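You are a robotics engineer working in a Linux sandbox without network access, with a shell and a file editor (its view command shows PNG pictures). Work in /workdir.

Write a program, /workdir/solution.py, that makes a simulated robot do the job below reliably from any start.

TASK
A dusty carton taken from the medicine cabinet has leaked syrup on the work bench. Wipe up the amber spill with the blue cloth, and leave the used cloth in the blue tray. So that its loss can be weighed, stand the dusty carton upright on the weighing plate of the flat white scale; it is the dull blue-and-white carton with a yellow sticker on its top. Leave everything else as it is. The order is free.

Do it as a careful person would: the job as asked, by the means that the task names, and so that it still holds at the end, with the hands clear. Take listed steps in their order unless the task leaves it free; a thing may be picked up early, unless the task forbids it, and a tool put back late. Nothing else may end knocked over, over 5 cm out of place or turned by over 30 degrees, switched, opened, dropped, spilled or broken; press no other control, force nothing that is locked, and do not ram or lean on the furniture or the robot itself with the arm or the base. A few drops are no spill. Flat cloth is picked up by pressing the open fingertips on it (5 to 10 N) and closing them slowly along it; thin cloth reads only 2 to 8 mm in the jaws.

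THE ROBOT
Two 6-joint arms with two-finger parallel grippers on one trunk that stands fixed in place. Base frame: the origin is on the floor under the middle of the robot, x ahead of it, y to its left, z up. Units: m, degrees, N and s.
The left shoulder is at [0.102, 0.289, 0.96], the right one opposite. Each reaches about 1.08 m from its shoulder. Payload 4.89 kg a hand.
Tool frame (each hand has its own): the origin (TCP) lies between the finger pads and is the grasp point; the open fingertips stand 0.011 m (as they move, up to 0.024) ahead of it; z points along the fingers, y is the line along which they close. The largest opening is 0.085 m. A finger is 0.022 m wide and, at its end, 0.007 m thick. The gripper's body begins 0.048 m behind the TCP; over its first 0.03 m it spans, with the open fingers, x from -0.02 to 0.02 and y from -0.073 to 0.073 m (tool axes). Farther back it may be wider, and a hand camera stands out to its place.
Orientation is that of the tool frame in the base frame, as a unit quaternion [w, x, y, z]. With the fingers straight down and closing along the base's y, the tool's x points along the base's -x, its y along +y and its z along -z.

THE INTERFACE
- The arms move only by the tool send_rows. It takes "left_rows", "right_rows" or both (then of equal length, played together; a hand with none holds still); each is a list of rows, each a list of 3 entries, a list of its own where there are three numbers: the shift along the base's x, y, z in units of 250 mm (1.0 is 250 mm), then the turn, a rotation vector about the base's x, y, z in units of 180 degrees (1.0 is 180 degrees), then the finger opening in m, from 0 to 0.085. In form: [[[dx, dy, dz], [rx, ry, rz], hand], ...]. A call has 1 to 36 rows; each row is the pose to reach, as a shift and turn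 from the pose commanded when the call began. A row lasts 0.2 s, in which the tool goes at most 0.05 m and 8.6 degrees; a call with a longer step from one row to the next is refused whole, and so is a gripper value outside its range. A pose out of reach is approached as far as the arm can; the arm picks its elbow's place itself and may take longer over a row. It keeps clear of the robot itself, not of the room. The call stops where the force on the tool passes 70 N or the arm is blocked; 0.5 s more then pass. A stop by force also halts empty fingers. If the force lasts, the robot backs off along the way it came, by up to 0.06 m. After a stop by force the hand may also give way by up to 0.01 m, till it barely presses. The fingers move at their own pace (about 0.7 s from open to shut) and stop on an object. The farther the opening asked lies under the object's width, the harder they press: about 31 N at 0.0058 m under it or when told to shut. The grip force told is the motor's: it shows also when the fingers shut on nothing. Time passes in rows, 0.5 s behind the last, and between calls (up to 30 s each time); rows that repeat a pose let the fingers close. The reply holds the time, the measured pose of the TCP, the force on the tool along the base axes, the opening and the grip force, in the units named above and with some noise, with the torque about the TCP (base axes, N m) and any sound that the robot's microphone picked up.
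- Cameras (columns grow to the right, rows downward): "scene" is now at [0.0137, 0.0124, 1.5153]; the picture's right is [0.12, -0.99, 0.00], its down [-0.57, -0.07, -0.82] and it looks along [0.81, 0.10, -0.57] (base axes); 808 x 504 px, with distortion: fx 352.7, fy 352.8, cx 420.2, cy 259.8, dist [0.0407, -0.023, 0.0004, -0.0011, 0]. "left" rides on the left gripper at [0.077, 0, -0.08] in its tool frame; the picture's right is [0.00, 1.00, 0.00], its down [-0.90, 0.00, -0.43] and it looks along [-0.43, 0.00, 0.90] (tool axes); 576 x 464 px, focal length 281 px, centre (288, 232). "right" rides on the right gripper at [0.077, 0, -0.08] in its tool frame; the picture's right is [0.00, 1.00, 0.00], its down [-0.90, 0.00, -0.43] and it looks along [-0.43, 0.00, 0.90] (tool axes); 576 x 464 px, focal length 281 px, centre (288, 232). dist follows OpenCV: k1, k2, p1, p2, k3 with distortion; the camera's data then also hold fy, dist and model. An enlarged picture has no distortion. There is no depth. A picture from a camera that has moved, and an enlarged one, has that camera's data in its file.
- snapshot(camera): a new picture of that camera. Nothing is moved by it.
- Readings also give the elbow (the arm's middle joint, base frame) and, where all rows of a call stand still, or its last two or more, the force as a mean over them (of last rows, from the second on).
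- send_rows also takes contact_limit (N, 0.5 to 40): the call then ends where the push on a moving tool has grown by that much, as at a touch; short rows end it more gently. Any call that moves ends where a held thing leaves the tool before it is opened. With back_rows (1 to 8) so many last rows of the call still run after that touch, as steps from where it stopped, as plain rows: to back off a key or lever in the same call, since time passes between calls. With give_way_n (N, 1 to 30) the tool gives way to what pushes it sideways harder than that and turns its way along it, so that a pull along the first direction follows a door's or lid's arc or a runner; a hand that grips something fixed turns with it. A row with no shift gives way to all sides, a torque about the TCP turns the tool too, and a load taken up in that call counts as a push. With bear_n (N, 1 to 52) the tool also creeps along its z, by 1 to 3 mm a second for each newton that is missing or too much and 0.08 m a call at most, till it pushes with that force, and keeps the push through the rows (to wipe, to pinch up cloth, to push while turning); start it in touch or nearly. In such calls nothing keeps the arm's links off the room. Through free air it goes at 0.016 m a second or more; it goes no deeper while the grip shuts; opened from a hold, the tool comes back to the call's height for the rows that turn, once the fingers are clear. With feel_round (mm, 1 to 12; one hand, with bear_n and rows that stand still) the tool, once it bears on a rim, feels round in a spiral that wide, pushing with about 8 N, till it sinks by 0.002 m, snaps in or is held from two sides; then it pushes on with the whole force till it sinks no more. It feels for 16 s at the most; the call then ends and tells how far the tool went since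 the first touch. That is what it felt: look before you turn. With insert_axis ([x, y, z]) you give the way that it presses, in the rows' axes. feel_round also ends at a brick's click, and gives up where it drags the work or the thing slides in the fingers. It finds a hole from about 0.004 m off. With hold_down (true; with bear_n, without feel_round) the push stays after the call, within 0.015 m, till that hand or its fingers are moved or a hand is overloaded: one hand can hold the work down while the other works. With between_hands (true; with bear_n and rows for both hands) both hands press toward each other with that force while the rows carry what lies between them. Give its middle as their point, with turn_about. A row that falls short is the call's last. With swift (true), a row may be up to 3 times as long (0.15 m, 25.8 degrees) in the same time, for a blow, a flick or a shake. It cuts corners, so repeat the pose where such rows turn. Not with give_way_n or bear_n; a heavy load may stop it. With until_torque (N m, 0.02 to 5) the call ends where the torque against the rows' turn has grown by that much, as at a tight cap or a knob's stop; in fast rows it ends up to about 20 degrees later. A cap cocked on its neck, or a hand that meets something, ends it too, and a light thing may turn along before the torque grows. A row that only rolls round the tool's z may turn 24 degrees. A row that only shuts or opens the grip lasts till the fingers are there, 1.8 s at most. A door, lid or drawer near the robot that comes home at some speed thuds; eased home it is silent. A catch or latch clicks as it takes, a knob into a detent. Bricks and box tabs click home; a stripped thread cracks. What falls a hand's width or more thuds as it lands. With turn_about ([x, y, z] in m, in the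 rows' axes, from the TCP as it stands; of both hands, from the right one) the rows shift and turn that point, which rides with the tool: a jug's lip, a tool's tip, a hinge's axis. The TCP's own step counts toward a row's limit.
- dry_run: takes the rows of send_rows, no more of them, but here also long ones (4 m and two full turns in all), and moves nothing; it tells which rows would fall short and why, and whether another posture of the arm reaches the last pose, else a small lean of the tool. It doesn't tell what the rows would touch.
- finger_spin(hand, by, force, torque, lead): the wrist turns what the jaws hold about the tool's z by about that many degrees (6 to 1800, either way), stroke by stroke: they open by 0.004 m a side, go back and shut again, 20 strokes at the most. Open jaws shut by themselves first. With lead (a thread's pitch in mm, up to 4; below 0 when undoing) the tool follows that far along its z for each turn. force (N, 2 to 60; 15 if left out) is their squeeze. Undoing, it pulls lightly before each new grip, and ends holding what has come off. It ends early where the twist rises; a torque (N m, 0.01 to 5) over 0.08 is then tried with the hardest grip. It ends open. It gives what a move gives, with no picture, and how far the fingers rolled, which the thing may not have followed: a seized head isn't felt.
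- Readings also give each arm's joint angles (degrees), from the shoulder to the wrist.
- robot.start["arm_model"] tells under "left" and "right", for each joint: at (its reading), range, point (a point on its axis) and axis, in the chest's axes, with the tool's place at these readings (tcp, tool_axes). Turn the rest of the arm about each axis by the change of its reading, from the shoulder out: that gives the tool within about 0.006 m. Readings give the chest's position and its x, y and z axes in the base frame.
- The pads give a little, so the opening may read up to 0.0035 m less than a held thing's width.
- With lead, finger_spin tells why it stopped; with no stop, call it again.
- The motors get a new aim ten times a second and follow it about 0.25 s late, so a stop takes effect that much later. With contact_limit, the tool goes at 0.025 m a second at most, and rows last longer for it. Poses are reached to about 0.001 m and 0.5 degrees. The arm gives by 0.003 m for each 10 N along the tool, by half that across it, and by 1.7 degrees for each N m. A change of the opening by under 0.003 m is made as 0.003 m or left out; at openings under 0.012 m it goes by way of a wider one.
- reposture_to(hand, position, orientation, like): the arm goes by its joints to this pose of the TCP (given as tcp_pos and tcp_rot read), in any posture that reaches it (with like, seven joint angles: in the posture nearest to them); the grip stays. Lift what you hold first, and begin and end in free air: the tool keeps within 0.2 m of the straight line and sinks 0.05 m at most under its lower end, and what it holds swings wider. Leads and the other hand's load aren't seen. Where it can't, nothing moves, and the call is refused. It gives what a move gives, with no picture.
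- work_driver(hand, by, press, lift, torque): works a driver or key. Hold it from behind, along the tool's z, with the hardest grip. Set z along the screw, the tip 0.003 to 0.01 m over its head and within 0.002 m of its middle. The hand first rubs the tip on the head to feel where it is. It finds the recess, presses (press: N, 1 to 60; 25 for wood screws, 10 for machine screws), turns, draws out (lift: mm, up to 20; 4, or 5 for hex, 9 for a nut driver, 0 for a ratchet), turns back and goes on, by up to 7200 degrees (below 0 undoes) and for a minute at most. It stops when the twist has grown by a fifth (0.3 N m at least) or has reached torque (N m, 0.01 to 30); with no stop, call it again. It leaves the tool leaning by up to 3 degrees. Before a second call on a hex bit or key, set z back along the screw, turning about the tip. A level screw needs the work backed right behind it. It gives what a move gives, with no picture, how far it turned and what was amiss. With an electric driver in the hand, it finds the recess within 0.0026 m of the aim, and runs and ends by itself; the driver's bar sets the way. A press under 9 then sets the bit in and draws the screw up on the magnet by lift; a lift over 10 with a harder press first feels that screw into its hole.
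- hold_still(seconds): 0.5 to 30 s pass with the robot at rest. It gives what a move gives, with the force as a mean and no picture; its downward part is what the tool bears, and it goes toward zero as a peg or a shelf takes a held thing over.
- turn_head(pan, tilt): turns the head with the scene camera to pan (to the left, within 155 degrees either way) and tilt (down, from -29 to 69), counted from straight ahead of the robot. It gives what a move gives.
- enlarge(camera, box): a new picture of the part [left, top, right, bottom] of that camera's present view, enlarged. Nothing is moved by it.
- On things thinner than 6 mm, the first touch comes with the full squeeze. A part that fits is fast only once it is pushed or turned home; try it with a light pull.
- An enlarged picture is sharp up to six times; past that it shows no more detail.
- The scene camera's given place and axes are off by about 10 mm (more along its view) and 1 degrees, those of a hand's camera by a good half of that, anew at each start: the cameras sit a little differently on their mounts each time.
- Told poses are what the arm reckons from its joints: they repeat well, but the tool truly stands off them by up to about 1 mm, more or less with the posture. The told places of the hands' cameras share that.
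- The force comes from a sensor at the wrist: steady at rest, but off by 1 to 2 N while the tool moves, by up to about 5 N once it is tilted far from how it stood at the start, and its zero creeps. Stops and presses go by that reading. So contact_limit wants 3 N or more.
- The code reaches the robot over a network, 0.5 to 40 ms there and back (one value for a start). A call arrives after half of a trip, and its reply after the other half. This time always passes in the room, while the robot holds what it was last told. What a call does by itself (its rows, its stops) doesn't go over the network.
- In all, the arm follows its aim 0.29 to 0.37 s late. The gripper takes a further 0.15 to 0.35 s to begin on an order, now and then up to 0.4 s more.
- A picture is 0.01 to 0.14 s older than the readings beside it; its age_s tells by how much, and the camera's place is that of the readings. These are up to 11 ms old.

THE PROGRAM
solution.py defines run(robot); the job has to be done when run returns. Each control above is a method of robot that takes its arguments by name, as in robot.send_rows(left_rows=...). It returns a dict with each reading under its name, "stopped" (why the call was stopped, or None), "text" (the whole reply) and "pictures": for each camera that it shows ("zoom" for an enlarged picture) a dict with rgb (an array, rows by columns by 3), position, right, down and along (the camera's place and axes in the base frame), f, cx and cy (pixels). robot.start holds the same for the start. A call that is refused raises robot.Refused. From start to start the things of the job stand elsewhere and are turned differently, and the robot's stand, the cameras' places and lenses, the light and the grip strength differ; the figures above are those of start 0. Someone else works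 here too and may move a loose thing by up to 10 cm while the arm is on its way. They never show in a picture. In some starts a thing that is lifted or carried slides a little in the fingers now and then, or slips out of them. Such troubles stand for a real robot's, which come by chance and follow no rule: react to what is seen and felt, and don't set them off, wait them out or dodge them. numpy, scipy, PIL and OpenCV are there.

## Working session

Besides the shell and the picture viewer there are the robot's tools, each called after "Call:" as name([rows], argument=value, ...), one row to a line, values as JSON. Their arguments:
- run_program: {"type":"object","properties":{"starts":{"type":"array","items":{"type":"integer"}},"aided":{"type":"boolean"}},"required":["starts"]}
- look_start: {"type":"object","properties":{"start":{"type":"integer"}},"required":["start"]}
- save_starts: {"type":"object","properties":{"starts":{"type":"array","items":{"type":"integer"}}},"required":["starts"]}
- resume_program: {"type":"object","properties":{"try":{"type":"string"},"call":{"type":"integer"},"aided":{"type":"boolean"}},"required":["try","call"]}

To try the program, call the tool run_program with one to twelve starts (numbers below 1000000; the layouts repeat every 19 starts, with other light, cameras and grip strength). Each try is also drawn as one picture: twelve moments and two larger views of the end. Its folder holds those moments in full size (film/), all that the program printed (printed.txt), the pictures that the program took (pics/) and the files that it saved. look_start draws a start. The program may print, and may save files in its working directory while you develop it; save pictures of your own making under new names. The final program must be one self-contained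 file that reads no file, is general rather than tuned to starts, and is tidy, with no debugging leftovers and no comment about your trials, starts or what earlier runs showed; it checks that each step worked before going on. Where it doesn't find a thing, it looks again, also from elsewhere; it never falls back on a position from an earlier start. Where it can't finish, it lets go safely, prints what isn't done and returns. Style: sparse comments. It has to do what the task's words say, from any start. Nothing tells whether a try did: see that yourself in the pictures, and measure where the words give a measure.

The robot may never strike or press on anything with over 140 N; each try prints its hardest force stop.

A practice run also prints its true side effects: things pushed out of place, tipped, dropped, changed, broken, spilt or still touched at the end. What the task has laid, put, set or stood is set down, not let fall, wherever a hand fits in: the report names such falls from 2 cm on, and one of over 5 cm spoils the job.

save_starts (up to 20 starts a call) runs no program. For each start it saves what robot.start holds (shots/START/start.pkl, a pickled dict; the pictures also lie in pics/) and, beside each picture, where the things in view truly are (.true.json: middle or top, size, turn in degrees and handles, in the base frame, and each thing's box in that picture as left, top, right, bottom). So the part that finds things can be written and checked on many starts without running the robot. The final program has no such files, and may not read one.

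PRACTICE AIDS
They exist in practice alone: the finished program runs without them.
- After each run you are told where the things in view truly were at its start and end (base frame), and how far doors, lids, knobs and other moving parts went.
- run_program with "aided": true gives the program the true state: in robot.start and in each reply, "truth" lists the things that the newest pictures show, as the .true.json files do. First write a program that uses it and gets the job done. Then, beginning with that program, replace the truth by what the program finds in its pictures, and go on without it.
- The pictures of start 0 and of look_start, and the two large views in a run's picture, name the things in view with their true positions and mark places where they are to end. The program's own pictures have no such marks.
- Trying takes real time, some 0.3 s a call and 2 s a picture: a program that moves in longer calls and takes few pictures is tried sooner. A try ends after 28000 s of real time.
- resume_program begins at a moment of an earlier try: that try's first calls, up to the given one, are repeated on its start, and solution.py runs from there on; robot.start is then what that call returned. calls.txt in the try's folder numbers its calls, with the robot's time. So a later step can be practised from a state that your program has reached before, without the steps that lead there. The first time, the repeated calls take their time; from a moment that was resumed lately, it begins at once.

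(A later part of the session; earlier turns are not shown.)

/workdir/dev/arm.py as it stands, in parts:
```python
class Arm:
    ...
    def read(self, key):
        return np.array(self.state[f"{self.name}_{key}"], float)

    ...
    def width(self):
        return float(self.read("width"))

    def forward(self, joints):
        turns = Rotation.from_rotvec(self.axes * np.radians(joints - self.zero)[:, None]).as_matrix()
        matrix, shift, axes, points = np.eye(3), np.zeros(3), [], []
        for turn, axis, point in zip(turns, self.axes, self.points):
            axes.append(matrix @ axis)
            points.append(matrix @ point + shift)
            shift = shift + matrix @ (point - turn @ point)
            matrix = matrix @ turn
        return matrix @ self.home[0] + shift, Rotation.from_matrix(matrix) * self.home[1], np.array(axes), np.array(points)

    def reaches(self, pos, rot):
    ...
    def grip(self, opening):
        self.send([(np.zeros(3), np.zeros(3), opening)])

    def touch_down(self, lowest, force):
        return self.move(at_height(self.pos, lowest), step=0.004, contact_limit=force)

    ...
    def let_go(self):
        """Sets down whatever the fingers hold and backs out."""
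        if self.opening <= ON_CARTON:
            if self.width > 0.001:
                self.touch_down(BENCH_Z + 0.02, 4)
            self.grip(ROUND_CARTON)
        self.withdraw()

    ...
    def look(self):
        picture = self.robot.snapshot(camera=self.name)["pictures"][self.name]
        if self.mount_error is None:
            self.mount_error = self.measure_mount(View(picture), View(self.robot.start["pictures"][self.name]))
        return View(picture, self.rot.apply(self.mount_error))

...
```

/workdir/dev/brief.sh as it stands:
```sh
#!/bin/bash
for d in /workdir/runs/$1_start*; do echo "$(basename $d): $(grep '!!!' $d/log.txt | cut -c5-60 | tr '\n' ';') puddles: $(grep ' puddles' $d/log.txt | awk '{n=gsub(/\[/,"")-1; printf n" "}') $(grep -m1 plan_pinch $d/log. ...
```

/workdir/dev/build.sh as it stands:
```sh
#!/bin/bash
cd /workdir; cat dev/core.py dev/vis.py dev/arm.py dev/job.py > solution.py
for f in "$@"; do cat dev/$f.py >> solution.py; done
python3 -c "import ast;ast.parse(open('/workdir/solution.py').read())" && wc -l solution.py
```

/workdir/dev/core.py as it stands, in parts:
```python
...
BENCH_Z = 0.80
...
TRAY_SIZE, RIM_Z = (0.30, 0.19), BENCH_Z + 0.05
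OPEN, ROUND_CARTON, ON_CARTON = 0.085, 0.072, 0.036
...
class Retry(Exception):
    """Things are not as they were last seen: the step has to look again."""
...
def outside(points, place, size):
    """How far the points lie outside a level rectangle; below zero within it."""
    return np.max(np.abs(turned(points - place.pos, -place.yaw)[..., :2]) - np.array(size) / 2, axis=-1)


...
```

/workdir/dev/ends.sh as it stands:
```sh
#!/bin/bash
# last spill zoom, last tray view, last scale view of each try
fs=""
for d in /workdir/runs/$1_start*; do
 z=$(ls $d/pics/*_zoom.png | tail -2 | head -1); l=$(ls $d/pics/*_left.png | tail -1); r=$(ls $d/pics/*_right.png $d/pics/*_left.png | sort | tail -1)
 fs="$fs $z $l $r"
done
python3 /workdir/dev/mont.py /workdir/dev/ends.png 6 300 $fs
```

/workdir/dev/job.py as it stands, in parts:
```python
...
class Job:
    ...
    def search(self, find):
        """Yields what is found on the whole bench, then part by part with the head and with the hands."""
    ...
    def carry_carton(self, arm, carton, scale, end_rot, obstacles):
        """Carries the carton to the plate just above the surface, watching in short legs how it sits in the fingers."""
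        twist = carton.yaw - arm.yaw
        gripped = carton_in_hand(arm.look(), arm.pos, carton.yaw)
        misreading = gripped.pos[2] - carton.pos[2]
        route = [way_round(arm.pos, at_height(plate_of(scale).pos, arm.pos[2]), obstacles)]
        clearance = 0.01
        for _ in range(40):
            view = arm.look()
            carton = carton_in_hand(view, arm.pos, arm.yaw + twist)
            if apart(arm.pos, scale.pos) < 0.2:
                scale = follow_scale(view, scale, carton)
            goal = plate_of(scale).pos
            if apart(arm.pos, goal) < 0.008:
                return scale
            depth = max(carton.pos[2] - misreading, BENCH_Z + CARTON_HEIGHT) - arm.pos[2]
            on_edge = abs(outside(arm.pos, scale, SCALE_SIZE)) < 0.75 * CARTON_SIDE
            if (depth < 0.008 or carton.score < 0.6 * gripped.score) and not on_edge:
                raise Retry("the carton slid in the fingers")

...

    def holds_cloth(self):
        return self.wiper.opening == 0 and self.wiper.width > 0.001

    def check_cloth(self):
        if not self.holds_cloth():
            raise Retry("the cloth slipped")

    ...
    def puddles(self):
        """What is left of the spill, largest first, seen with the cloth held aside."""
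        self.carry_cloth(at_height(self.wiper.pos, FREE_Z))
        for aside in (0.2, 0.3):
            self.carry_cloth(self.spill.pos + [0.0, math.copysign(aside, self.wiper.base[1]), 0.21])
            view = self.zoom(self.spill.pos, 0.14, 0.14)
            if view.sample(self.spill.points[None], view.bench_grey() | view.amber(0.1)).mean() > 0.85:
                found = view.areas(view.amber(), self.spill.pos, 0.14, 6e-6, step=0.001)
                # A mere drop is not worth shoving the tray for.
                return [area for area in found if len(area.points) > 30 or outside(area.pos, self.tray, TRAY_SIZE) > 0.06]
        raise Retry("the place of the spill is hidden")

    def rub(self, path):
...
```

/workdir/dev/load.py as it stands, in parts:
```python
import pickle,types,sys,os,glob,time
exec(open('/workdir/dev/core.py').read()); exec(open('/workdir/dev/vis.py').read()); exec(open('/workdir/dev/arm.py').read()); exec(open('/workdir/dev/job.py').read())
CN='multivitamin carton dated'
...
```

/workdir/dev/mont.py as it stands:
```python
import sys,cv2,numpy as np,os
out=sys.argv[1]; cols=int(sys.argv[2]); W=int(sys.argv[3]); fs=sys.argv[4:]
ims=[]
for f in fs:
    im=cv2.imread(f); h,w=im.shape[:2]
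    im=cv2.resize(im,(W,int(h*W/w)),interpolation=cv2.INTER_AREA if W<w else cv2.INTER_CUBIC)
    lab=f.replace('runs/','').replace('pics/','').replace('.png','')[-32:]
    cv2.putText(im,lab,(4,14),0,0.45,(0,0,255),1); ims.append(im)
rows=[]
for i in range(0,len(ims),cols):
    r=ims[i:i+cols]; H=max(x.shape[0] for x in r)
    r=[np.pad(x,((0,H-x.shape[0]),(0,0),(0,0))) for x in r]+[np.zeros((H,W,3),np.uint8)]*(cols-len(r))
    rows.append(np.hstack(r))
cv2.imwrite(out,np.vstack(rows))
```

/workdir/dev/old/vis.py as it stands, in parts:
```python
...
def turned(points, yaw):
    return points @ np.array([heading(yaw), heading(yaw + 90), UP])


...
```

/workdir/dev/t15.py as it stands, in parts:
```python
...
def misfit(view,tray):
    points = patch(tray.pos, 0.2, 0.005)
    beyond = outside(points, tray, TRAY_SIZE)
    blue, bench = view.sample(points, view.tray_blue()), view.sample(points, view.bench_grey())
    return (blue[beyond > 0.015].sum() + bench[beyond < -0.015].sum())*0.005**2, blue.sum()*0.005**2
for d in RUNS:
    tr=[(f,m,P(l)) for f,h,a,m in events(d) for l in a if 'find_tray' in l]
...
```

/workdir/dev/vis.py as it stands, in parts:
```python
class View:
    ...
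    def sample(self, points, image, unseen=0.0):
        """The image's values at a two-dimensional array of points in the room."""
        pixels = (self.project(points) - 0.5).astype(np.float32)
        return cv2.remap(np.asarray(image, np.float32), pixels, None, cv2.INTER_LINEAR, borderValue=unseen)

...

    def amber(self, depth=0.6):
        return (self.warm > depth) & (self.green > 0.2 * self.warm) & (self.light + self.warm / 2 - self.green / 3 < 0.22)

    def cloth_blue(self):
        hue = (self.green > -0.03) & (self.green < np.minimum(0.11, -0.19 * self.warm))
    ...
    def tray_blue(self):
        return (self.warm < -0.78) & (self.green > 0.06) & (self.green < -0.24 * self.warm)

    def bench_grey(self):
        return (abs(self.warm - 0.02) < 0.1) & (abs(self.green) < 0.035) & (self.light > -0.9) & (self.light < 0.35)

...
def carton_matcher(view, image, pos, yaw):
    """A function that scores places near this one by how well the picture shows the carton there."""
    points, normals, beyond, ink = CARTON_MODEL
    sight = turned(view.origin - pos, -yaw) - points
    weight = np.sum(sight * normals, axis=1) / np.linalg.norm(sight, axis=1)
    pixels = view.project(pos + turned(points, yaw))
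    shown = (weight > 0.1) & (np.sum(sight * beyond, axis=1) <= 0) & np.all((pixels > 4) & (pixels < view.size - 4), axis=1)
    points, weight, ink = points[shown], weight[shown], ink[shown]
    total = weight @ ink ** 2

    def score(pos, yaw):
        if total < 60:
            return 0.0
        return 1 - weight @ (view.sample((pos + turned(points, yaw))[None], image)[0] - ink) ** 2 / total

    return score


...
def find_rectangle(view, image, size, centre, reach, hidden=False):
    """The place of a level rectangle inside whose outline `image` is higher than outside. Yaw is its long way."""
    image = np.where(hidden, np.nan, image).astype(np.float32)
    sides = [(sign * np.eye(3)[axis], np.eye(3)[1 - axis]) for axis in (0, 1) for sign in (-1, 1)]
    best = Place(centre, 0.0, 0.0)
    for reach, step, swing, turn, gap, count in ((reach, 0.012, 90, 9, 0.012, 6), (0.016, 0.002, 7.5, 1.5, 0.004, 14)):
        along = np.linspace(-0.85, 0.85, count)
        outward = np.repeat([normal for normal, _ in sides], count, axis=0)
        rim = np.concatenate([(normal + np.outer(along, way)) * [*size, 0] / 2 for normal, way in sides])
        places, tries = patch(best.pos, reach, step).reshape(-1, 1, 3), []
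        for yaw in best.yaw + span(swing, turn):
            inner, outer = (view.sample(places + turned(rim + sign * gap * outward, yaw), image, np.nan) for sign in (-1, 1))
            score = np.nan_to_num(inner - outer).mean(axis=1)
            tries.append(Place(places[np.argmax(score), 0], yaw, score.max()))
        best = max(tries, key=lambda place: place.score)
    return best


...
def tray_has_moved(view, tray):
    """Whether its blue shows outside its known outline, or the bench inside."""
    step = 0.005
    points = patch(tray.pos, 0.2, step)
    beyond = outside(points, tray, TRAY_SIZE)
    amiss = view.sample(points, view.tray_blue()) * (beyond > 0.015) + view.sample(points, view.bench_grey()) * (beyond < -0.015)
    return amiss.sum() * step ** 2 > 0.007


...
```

```bash
cd /workdir; dev/brief.sh 011; for d in runs/011_*; do echo $d $(cat $d/printed.txt); grep -E 'FAKE|find_carton|tray_has|plan_pinch|!!!' $d/log.txt | cut -c1-80 | sed 's/  */ /g' | tr '\n' ';'; echo; done; fs=""; for d in runs/011_* ; do fs="$fs $(ls $d/pics/*_zoom.png | tail -1) $(ls $d/pics/*_left.png | tail -1)"; done; python3 dev/mont.py dev/m0.png 2 800 $(for d in runs/011_* ; do ls $d/pics/*_zoom.png | tail -1; done); dev/ends.sh 010
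```

```text
011_start14057: Retry the tray is not where it was seen; puddles: 1 4 0 0  tool(-16,25)] w 0.0064
011_start161: Retry the carton is not where it was seen;Retry the tray is not where it was seen; puddles: 1 1 1 0 0  tool(-1,20)] w 0.0061
011_start163: Retry the tray is not where it was seen; puddles: 1 2 1 0 0  tool(-16,20)] w 0.0111
011_start165: Retry the tray is not where it was seen; puddles: 1 4 0 0  tool(2,15)] w 0.0044
runs/011_start14057
 find_carton None; find_carton P([ 0.884 -0.004 0.91 ] 219 s0.79); find_carton P([0.908 0.004 0.911] 220 s0.85);FAKE carton shift 20.0; find_carton P([0.908 0.003 0.908] 219 s0.93); find_carton P([0.908 0.004 0.911] 220 s0.87); find_carton P([ 0.744 -0.242 0.928] 221 s0.82); plan_pinch [[1.008 0.148 0.81 ], tool(-16,25)];FAKE tray shift; tray_has_moved True;!!! Retry the tray is not where it was seen; plan_pinch [[0.772 0.108 0.81 ], tool(-23,-0)]; tray_has_moved False; find_carton P([ 0.749 -0.243 0.917] 221 s0.85);
runs/011_start161
 find_carton None; find_carton P([ 0.834 -0.051 0.91 ] 258 s0.88); find_carton P([ 0.815 -0.043 0.904] 256 s0.88);FAKE carton shift 220.0; find_carton None;!!! Retry the carton is not where it was seen; find_carton None; find_carton P([ 0.834 -0.051 0.91 ] 258 s0.88); find_carton P([ 0.815 -0.043 0.903] 256 s0.88); find_carton P([ 0.817 -0.045 0.904] 256 s0.96); find_carton P([ 0.743 -0.245 0.92 ] 257 s0.96); plan_pinch [[1.002 0.157 0.81 ], tool(-1,20)];FAKE tray shift; tray_has_moved True;!!! Retry the tray is not where it was seen; plan_pinch [[0.788 0.099 0.81 ], tool(-39,-0)]; tray_has_moved False; find_carton P([ 0.743 -0.244 0.916] 257 s0.96);
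runs/011_start163
 find_carton None; find_carton P([0.705 0.008 0.91 ] 34 s0.90); find_carton P([0.705 0.016 0.904] 35 s0.94);FAKE carton shift 50.0; find_carton P([0.702 0.015 0.904] 34 s0.97); find_carton P([0.703 0.016 0.907] 35 s0.89); find_carton P([ 0.745 -0.246 0.924] 35 s0.96); plan_pinch [[1.001 0.159 0.81 ], tool(-16,20)];FAKE tray shift; tray_has_moved True;!!! Retry the tray is not where it was seen; plan_pinch [[0.778 0.113 0.81 ], tool(-38,-0)]; tray_has_moved False; find_carton P([ 0.747 -0.248 0.919] 34 s0.96);
runs/011_start165
 find_carton None; find_carton P([0.618 0.156 0.91 ] 23 s0.81); find_carton P([0.639 0.154 0.902] 22 s0.95);FAKE carton shift 70.00000000000728; find_carton P([0.639 0.152 0.904] 22 s0.97); find_carton P([0.639 0.153 0.906] 23 s0.92); find_carton P([ 0.744 -0.194 0.923] 23 s0.95); plan_pinch [[0.997 0.21 0.81 ], tool(2,15)];FAKE tray shift; tray_has_moved True;!!! Retry the tray is not where it was seen; plan_pinch [[0.771 0.146 0.81 ], tool(-36,-0)]; tray_has_moved False; find_carton P([ 0.745 -0.194 0.92 ] 23 s0.96);
```

View /workdir/dev/m0.png

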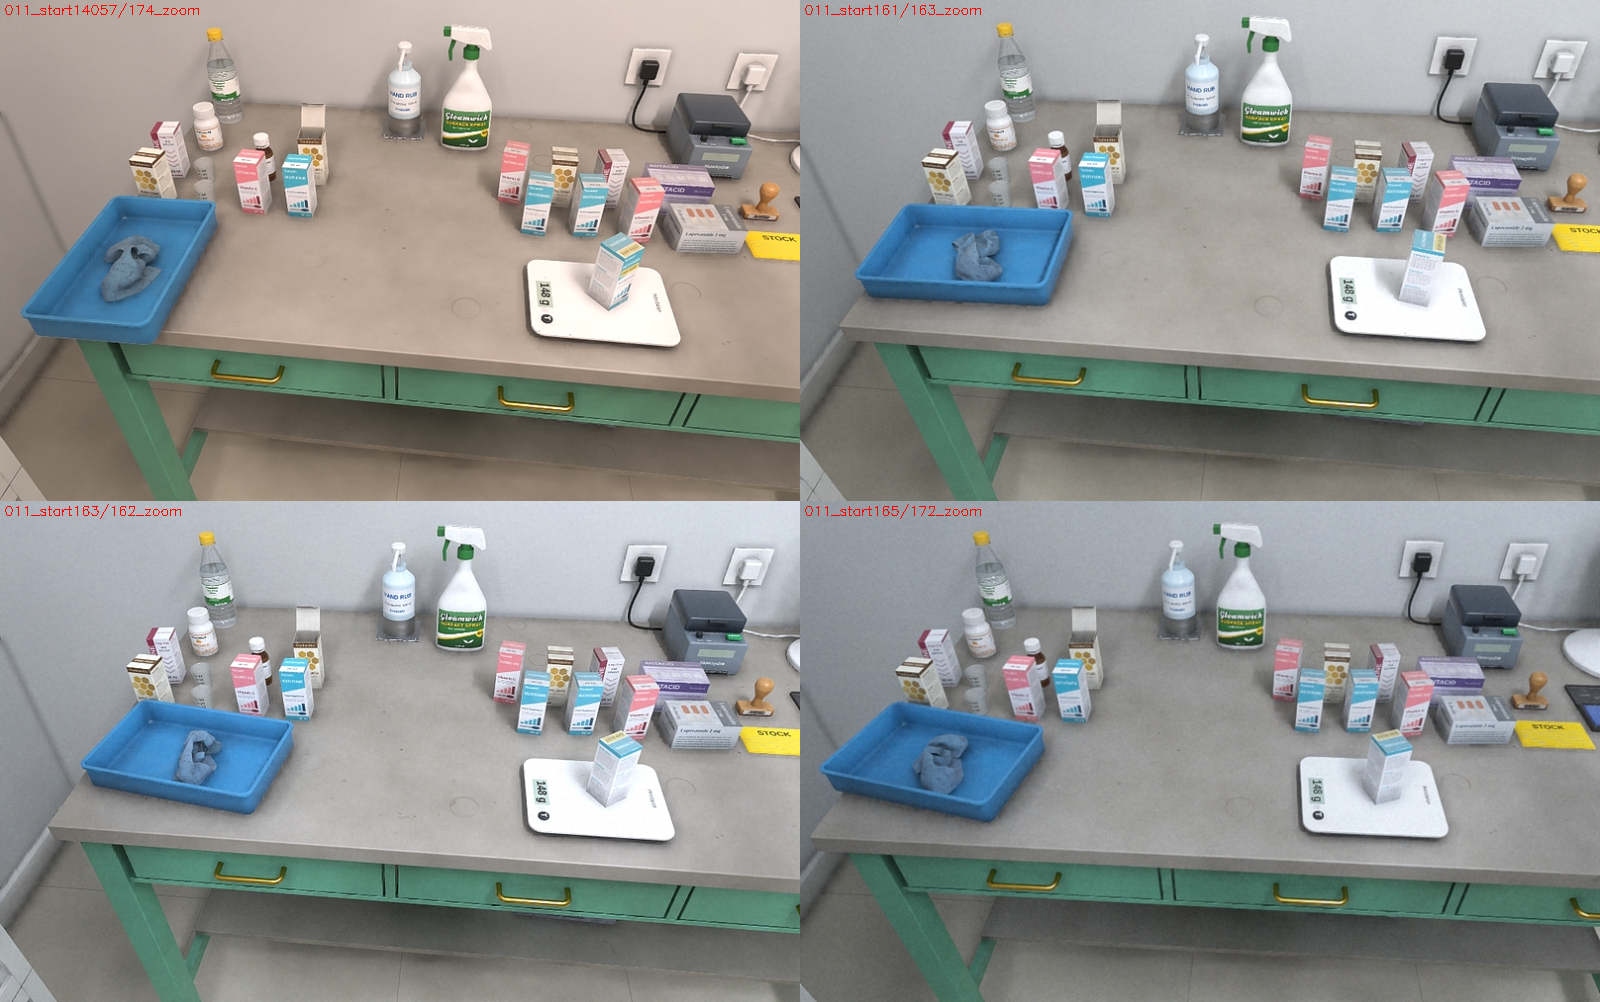

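View /workdir/dev/ends.png

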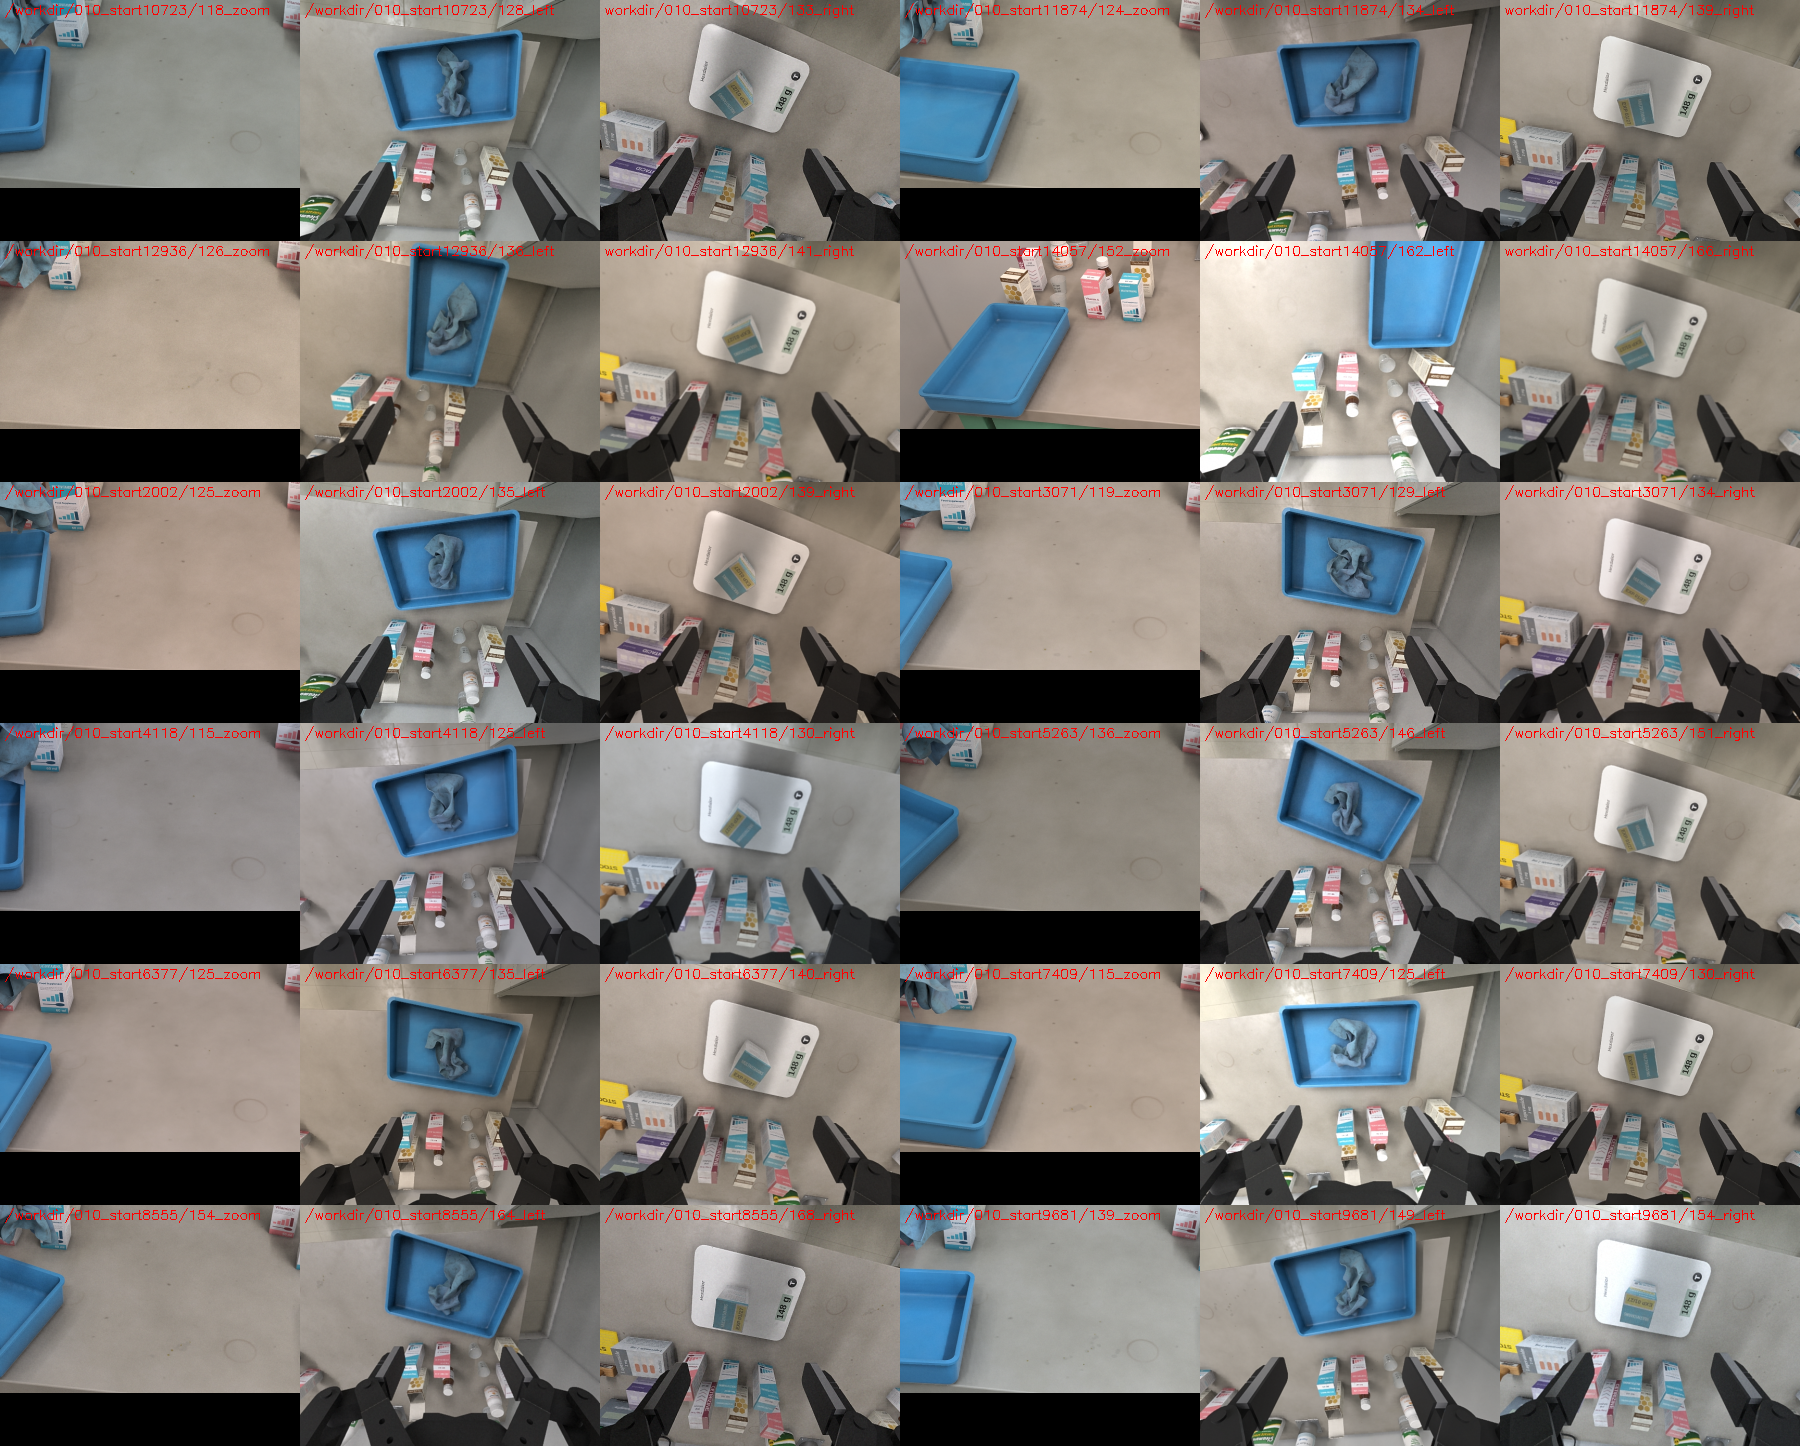

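```bash
cd /workdir; for r in 010_start8555 006_start101; do echo == $r; awk '/way_round/{f=1} f' runs/$r/log.txt | grep -vE 'snapshot|find_scale|TRUTH (clean|blue)' | head -24 | cut -c1-125; done; python3 - <<'EOF'
# slide of the carton in the fingers, per carry
import glob,os,re
for d in sorted(glob.glob('/workdir/runs/0[01]*_*')):
    if int(os.path.basename(d)[:3])<7: continue
    z=None; out=[]
    for l in open(d+'/log.txt'):
        m=re.match(r' *\d+ +[\d.]+ [lr] .*?\[(\S+), (\S+), (\S+)\] F',l)
        if m: z=float(m[3])
        m=re.search(r'carton_in_hand P\(\[ *\S+ +\S+ +([\d.]+)',l)
        if m: out.append(round(1000*(float(m[1])-z)))
    if out and max(out)-min(out)>4: print(os.path.basename(d),out)
EOF
```

```text
== 010_start8555
    way_round [ 0.801 -0.192  0.884]
    carton_in_hand P([ 0.864 -0.084  0.909] 91 s0.75)
 20   31.8 r 5  [0.864, -0.0837, 0.8983] F [0.3, 0.1, -1.3] w 0.0452  
    carton_in_hand P([ 0.864 -0.084  0.924] 91 s0.75)
 22   33.4 r 4  [0.864, -0.0839, 0.9125] F [0.5, -0.7, 0.7] w 0.0452  
    carton_in_hand P([ 0.864 -0.084  0.911] 91 s0.88)
!!! Retry the carton slid in the fingers
 24   34.6 r 25 {'contact_limit': 4} [0.864, -0.0838, 0.9125] F [0.7, -0.7, 1.0] w 0.0452 stopped in row 3 (right hand): the 
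 25   35.9 r 1  [0.8641, -0.0838, 0.9125] F [0.5, -0.2, 0.5] w 0.0726  
 26   37.5 r 5  [0.8637, -0.083, 0.9897] F [0.5, 0.1, -0.7] w 0.0726  
 27   41.8 r 18  [0.45, -0.5698, 1.1505] F [1.0, -0.1, -0.1] w 0.0851  
 28 enlarge {'camera': 'scene', 'box': [149, 169, 699, 359]}
 29   45.7 r 12  [0.726, -0.292, 1.0475] F [0.6, -0.3, -0.5] w 0.0851  
    find_carton None
 31   49.0 r 12  [0.4499, -0.5703, 1.1498] F [0.2, 0.5, -1.0] w 0.0851  
 32 enlarge {'camera': 'scene', 'box': [149, 169, 699, 359]}
    find_carton P([ 0.853 -0.101  0.91 ] 88 s0.86)
    plan_grasp [right, [ 0.853 -0.101  0.884], tool(-2,-0), tool(-2,-0)]
 33   54.0 r 17  [0.8305, -0.1101, 1.048] F [-0.4, -0.2, -0.2] w 0.0851  
    find_carton P([ 0.866 -0.085  0.905] 90 s0.95)
    plan_grasp [right, [ 0.866 -0.085  0.884], tool(-0,-0), tool(-0,-0)]
 35   55.8 r 4  [0.8665, -0.0851, 0.9539] F [0.6, -0.4, -0.1] w 0.0726  
    find_carton P([ 0.867 -0.086  0.905] 90 s0.96)
    plan_grasp [right, [ 0.865 -0.086  0.884], tool(-1,-0), tool(-1,-0)]
== 006_start101
    way_round [ 0.802 -0.142  0.884]
    in_hand P([ 0.866 -0.088  0.907] 265 s0.80)
 20   25.5 r 6  [0.8645, -0.0868, 0.912] F [0.3, 0.0, -1.6] w 0.0452  
      TRUTH multivitamin c ([0.862, -0.087, 0.862], -6.0, 0)
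 21   27.2 r 12 {'contact_limit': 3} [0.8513, -0.0992, 0.9126] F [0.4, -0.2, -1.2] w 0.0452 stopped in row 6 (right hand): th
      TRUTH multivitamin c ([0.849, -0.099, 0.863], -6.0, 0)
      TRUTH bench scale pa ([0.738, -0.199, 0.818], -179.0, None)
    in_hand P([ 0.85  -0.099  0.915] 266 s0.91)
 23   29.1 r 5  [0.8514, -0.099, 0.9365] F [0.4, 0.3, -1.8] w 0.0452  
      TRUTH multivitamin c ([0.849, -0.099, 0.886], -6.0, 0)
 24   32.1 r 12 {'contact_limit': 3} [0.8135, -0.1318, 0.9367] F [0.3, 0.0, -1.6] w 0.0452  
      TRUTH multivitamin c ([0.811, -0.132, 0.887], -6.0, 0)
    in_hand P([ 0.813 -0.131  0.939] 265 s0.92)
 26   35.5 r 12 {'contact_limit': 3} [0.7761, -0.1645, 0.9369] F [0.9, -0.1, -1.5] w 0.0452  
      TRUTH multivitamin c ([0.773, -0.164, 0.887], -6.0, 0)
    in_hand P([ 0.776 -0.164  0.939] 264 s0.94)
 28   38.5 r 11 {'contact_limit': 3} [0.7397, -0.1957, 0.938] F [0.4, 0.2, -1.6] w 0.0452  
      TRUTH multivitamin c ([0.737, -0.196, 0.888], -6.0, 0)
    in_hand P([ 0.74  -0.195  0.94 ] 265 s0.92)
 30   40.5 r 31 {'contact_limit': 4} [0.7397, -0.1958, 0.923] F [-0.2, -0.3, 0.7] w 0.0452 stopped in row 6 (right hand): the
      TRUTH multivitamin c ([0.737, -0.196, 0.873], -6.0, 0)
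 31   41.9 r 1  [0.7397, -0.1958, 0.923] F [0.1, -0.3, 0.1] w 0.0723  
 32   43.3 r 4  [0.7398, -0.1958, 0.9899] F [0.9, 0.1, 0.1] w 0.0723  
    find_carton P([ 0.74  -0.195  0.923] 265 s0.95)
007_start117 [26, 26, 26, 24, 14, 13, 13, 14, 13, 14, 14, 14, 13]
007_start118 [26, 24, 24, 26, 25, 16, 15, 15, 15, 15, 15, 14, 15, 15]
007_start121 [21, 21, 21, 19, 21, 19, -7, 24, 24, 24, 24, 24, -9, 24, 24, 24, 24, 25, 24, 24, 24, 24]
007_start129 [26, 26, 26, 26, 25, 25, 25, 23, 21]
008_start138 [24, 24, 24, 24, -4, 26, 24, 24, 24, 24, 24, 24, 24, 24, 24, 24]
008_start141 [18, 19, 19, 12, 12, 11, 12, 12, 12, 12, 12, 12, 11, 10, 12]
009_start160 [21, 21, 21, 12, 12, 13, 12, 12, 10, 12, 12, 12, 12, 12, 12, 12]
010_start14057 [18, 18, 18, 18, 10, 11, 11, 10, 12, 10, 10, 10, 10]
010_start4118 [22, 23, 23, 9, 6, 6, 6, 6, 6, 6]
010_start8555 [26, 25, 25, 26, -1, 26, 26, 26, 26, 24, 26, 26, 24, 23, 22, 22]
010_start9681 [22, 21, 21, 21, 12, 11, 12, 10, 11, 12, 11, 11, 11]
011_start14057 [18, 18, 18, 18, 19, 18, 18, 18, 12, 12, 12, 12]
011_start165 [24, 24, 24, 21, 12, 13, 12, 12, 12, 12, 12, 12, 12, 11, 12]
```

```bash
cd /workdir; grep -A3 DROP runs/009_start15*/log.txt | grep -o 'w 0.[0-9]*\|w -0.[0-9]*' | tr '\n' ' '; python3 - <<'EOF'
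p='/workdir/dev/arm.py'; s=open(p).read()
s=s.replace('''        return float(self.read("width"))
''','''        return float(self.read("width"))

    @property
    def holds(self):
        return self.opening <= ON_CARTON and self.width > self.opening + 0.0015
''')
s=s.replace('''        if self.opening <= ON_CARTON:
            if self.width > 0.001:
                self.touch_down(BENCH_Z + 0.02, 4)
            self.grip(ROUND_CARTON)
''','''        if self.holds:
            self.touch_down(BENCH_Z + 0.02, 4)
        if self.opening <= ON_CARTON:
            self.grip(ROUND_CARTON)
''')
open(p,'w').write(s)
p='/workdir/dev/job.py'; s=open(p).read()
s=s.replace('''    def holds_cloth(self):
        return self.wiper.opening == 0 and self.wiper.width > 0.001

''','')
s=s.replace("self.holds_cloth()","self.wiper.holds")
s=s.replace('''        for _ in range(40):
            view = arm.look()
''','''        for _ in range(40):
            if not arm.holds:
                raise Retry("the carton slipped out of the fingers")
            view = arm.look()
''')
open(p,'w').write(s)
EOF
dev/build.sh debug; grep -n 'holds' solution.py; python3 -m pyflakes solution.py 2>&1 | head; awk 'length>120{print FILENAME": "FNR": "length}' dev/core.py dev/vis.py dev/arm.py dev/job.py; python3 -c "
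for s in [20001,21134,22267,23400,24533,25666,26799,27932,29065,30198,31331,32464]: print(s,s%19,end='; ')"
```

```text
w 0.0397 w 0.0 w 0.0407 w 0.0 w 0.0403 w 0.0 853 solution.py
353:    def holds(self):
427:        if self.holds:
634:            if not arm.holds:
664:        if not self.wiper.holds:
752:        if not self.wiper.holds:
771:        if not self.wiper.holds:
python3.13: No module named pyflakes
dev/vis.py: 47: 122
dev/vis.py: 109: 124
dev/vis.py: 171: 125
dev/vis.py: 216: 129
dev/arm.py: 49: 123
dev/job.py: 259: 122
20001 13; 21134 6; 22267 18; 23400 11; 24533 4; 25666 16; 26799 9; 27932 2; 29065 14; 30198 7; 31331 0; 32464 12; 
```

```bash
cd /workdir; python3 - <<'EOF'
def sub(p,pairs):
    s=open(p).read()
    for a,b in pairs:
        assert a in s,a
        s=s.replace(a,b)
    open(p,'w').write(s)
sub('/workdir/dev/vis.py',[
('''    def amber(self, depth=0.6):
        return (self.warm > depth) & (self.green > 0.2 * self.warm) & (self.light + self.warm / 2 - self.green / 3 < 0.22)
''','''    def amber(self, depth=0.6):
        red = self.light + self.warm / 2 - self.green / 3
        return (self.warm > depth) & (self.green > 0.2 * self.warm) & (red < 0.22)
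'''),
('''    shown = (weight > 0.1) & (np.sum(sight * beyond, axis=1) <= 0) & np.all((pixels > 4) & (pixels < view.size - 4), axis=1)
''','''    framed = np.all((pixels > 4) & (pixels < view.size - 4), axis=1)
    shown = framed & (weight > 0.1) & (np.sum(sight * beyond, axis=1) <= 0)
'''),
('''            inner, outer = (view.sample(places + turned(rim + sign * gap * outward, yaw), image, np.nan) for sign in (-1, 1))
''','''            inner, outer = (view.sample(places + turned(rim + sign * gap * outward, yaw), image, np.nan)
                            for sign in (-1, 1))
'''),
('''    amiss = view.sample(points, view.tray_blue()) * (beyond > 0.015) + view.sample(points, view.bench_grey()) * (beyond < -0.015)
    return amiss.sum() * step ** 2 > 0.007
''','''    blue, bench = view.sample(points, view.tray_blue()), view.sample(points, view.bench_grey())
    return (blue[beyond > 0.015].sum() + bench[beyond < -0.015].sum()) * step ** 2 > 0.007
''')])
sub('/workdir/dev/arm.py',[
('''        return matrix @ self.home[0] + shift, Rotation.from_matrix(matrix) * self.home[1], np.array(axes), np.array(points)
''','''        pos, rot = self.home
        return matrix @ pos + shift, Rotation.from_matrix(matrix) * rot, np.array(axes), np.array(points)
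''')])
sub('/workdir/dev/job.py',[
('''                return [area for area in found if len(area.points) > 30 or outside(area.pos, self.tray, TRAY_SIZE) > 0.06]
''','''                return [area for area in found
                        if len(area.points) > 30 or outside(area.pos, self.tray, TRAY_SIZE) > 0.06]
''')])
EOF
dev/build.sh debug
```

```text
858 solution.py
```

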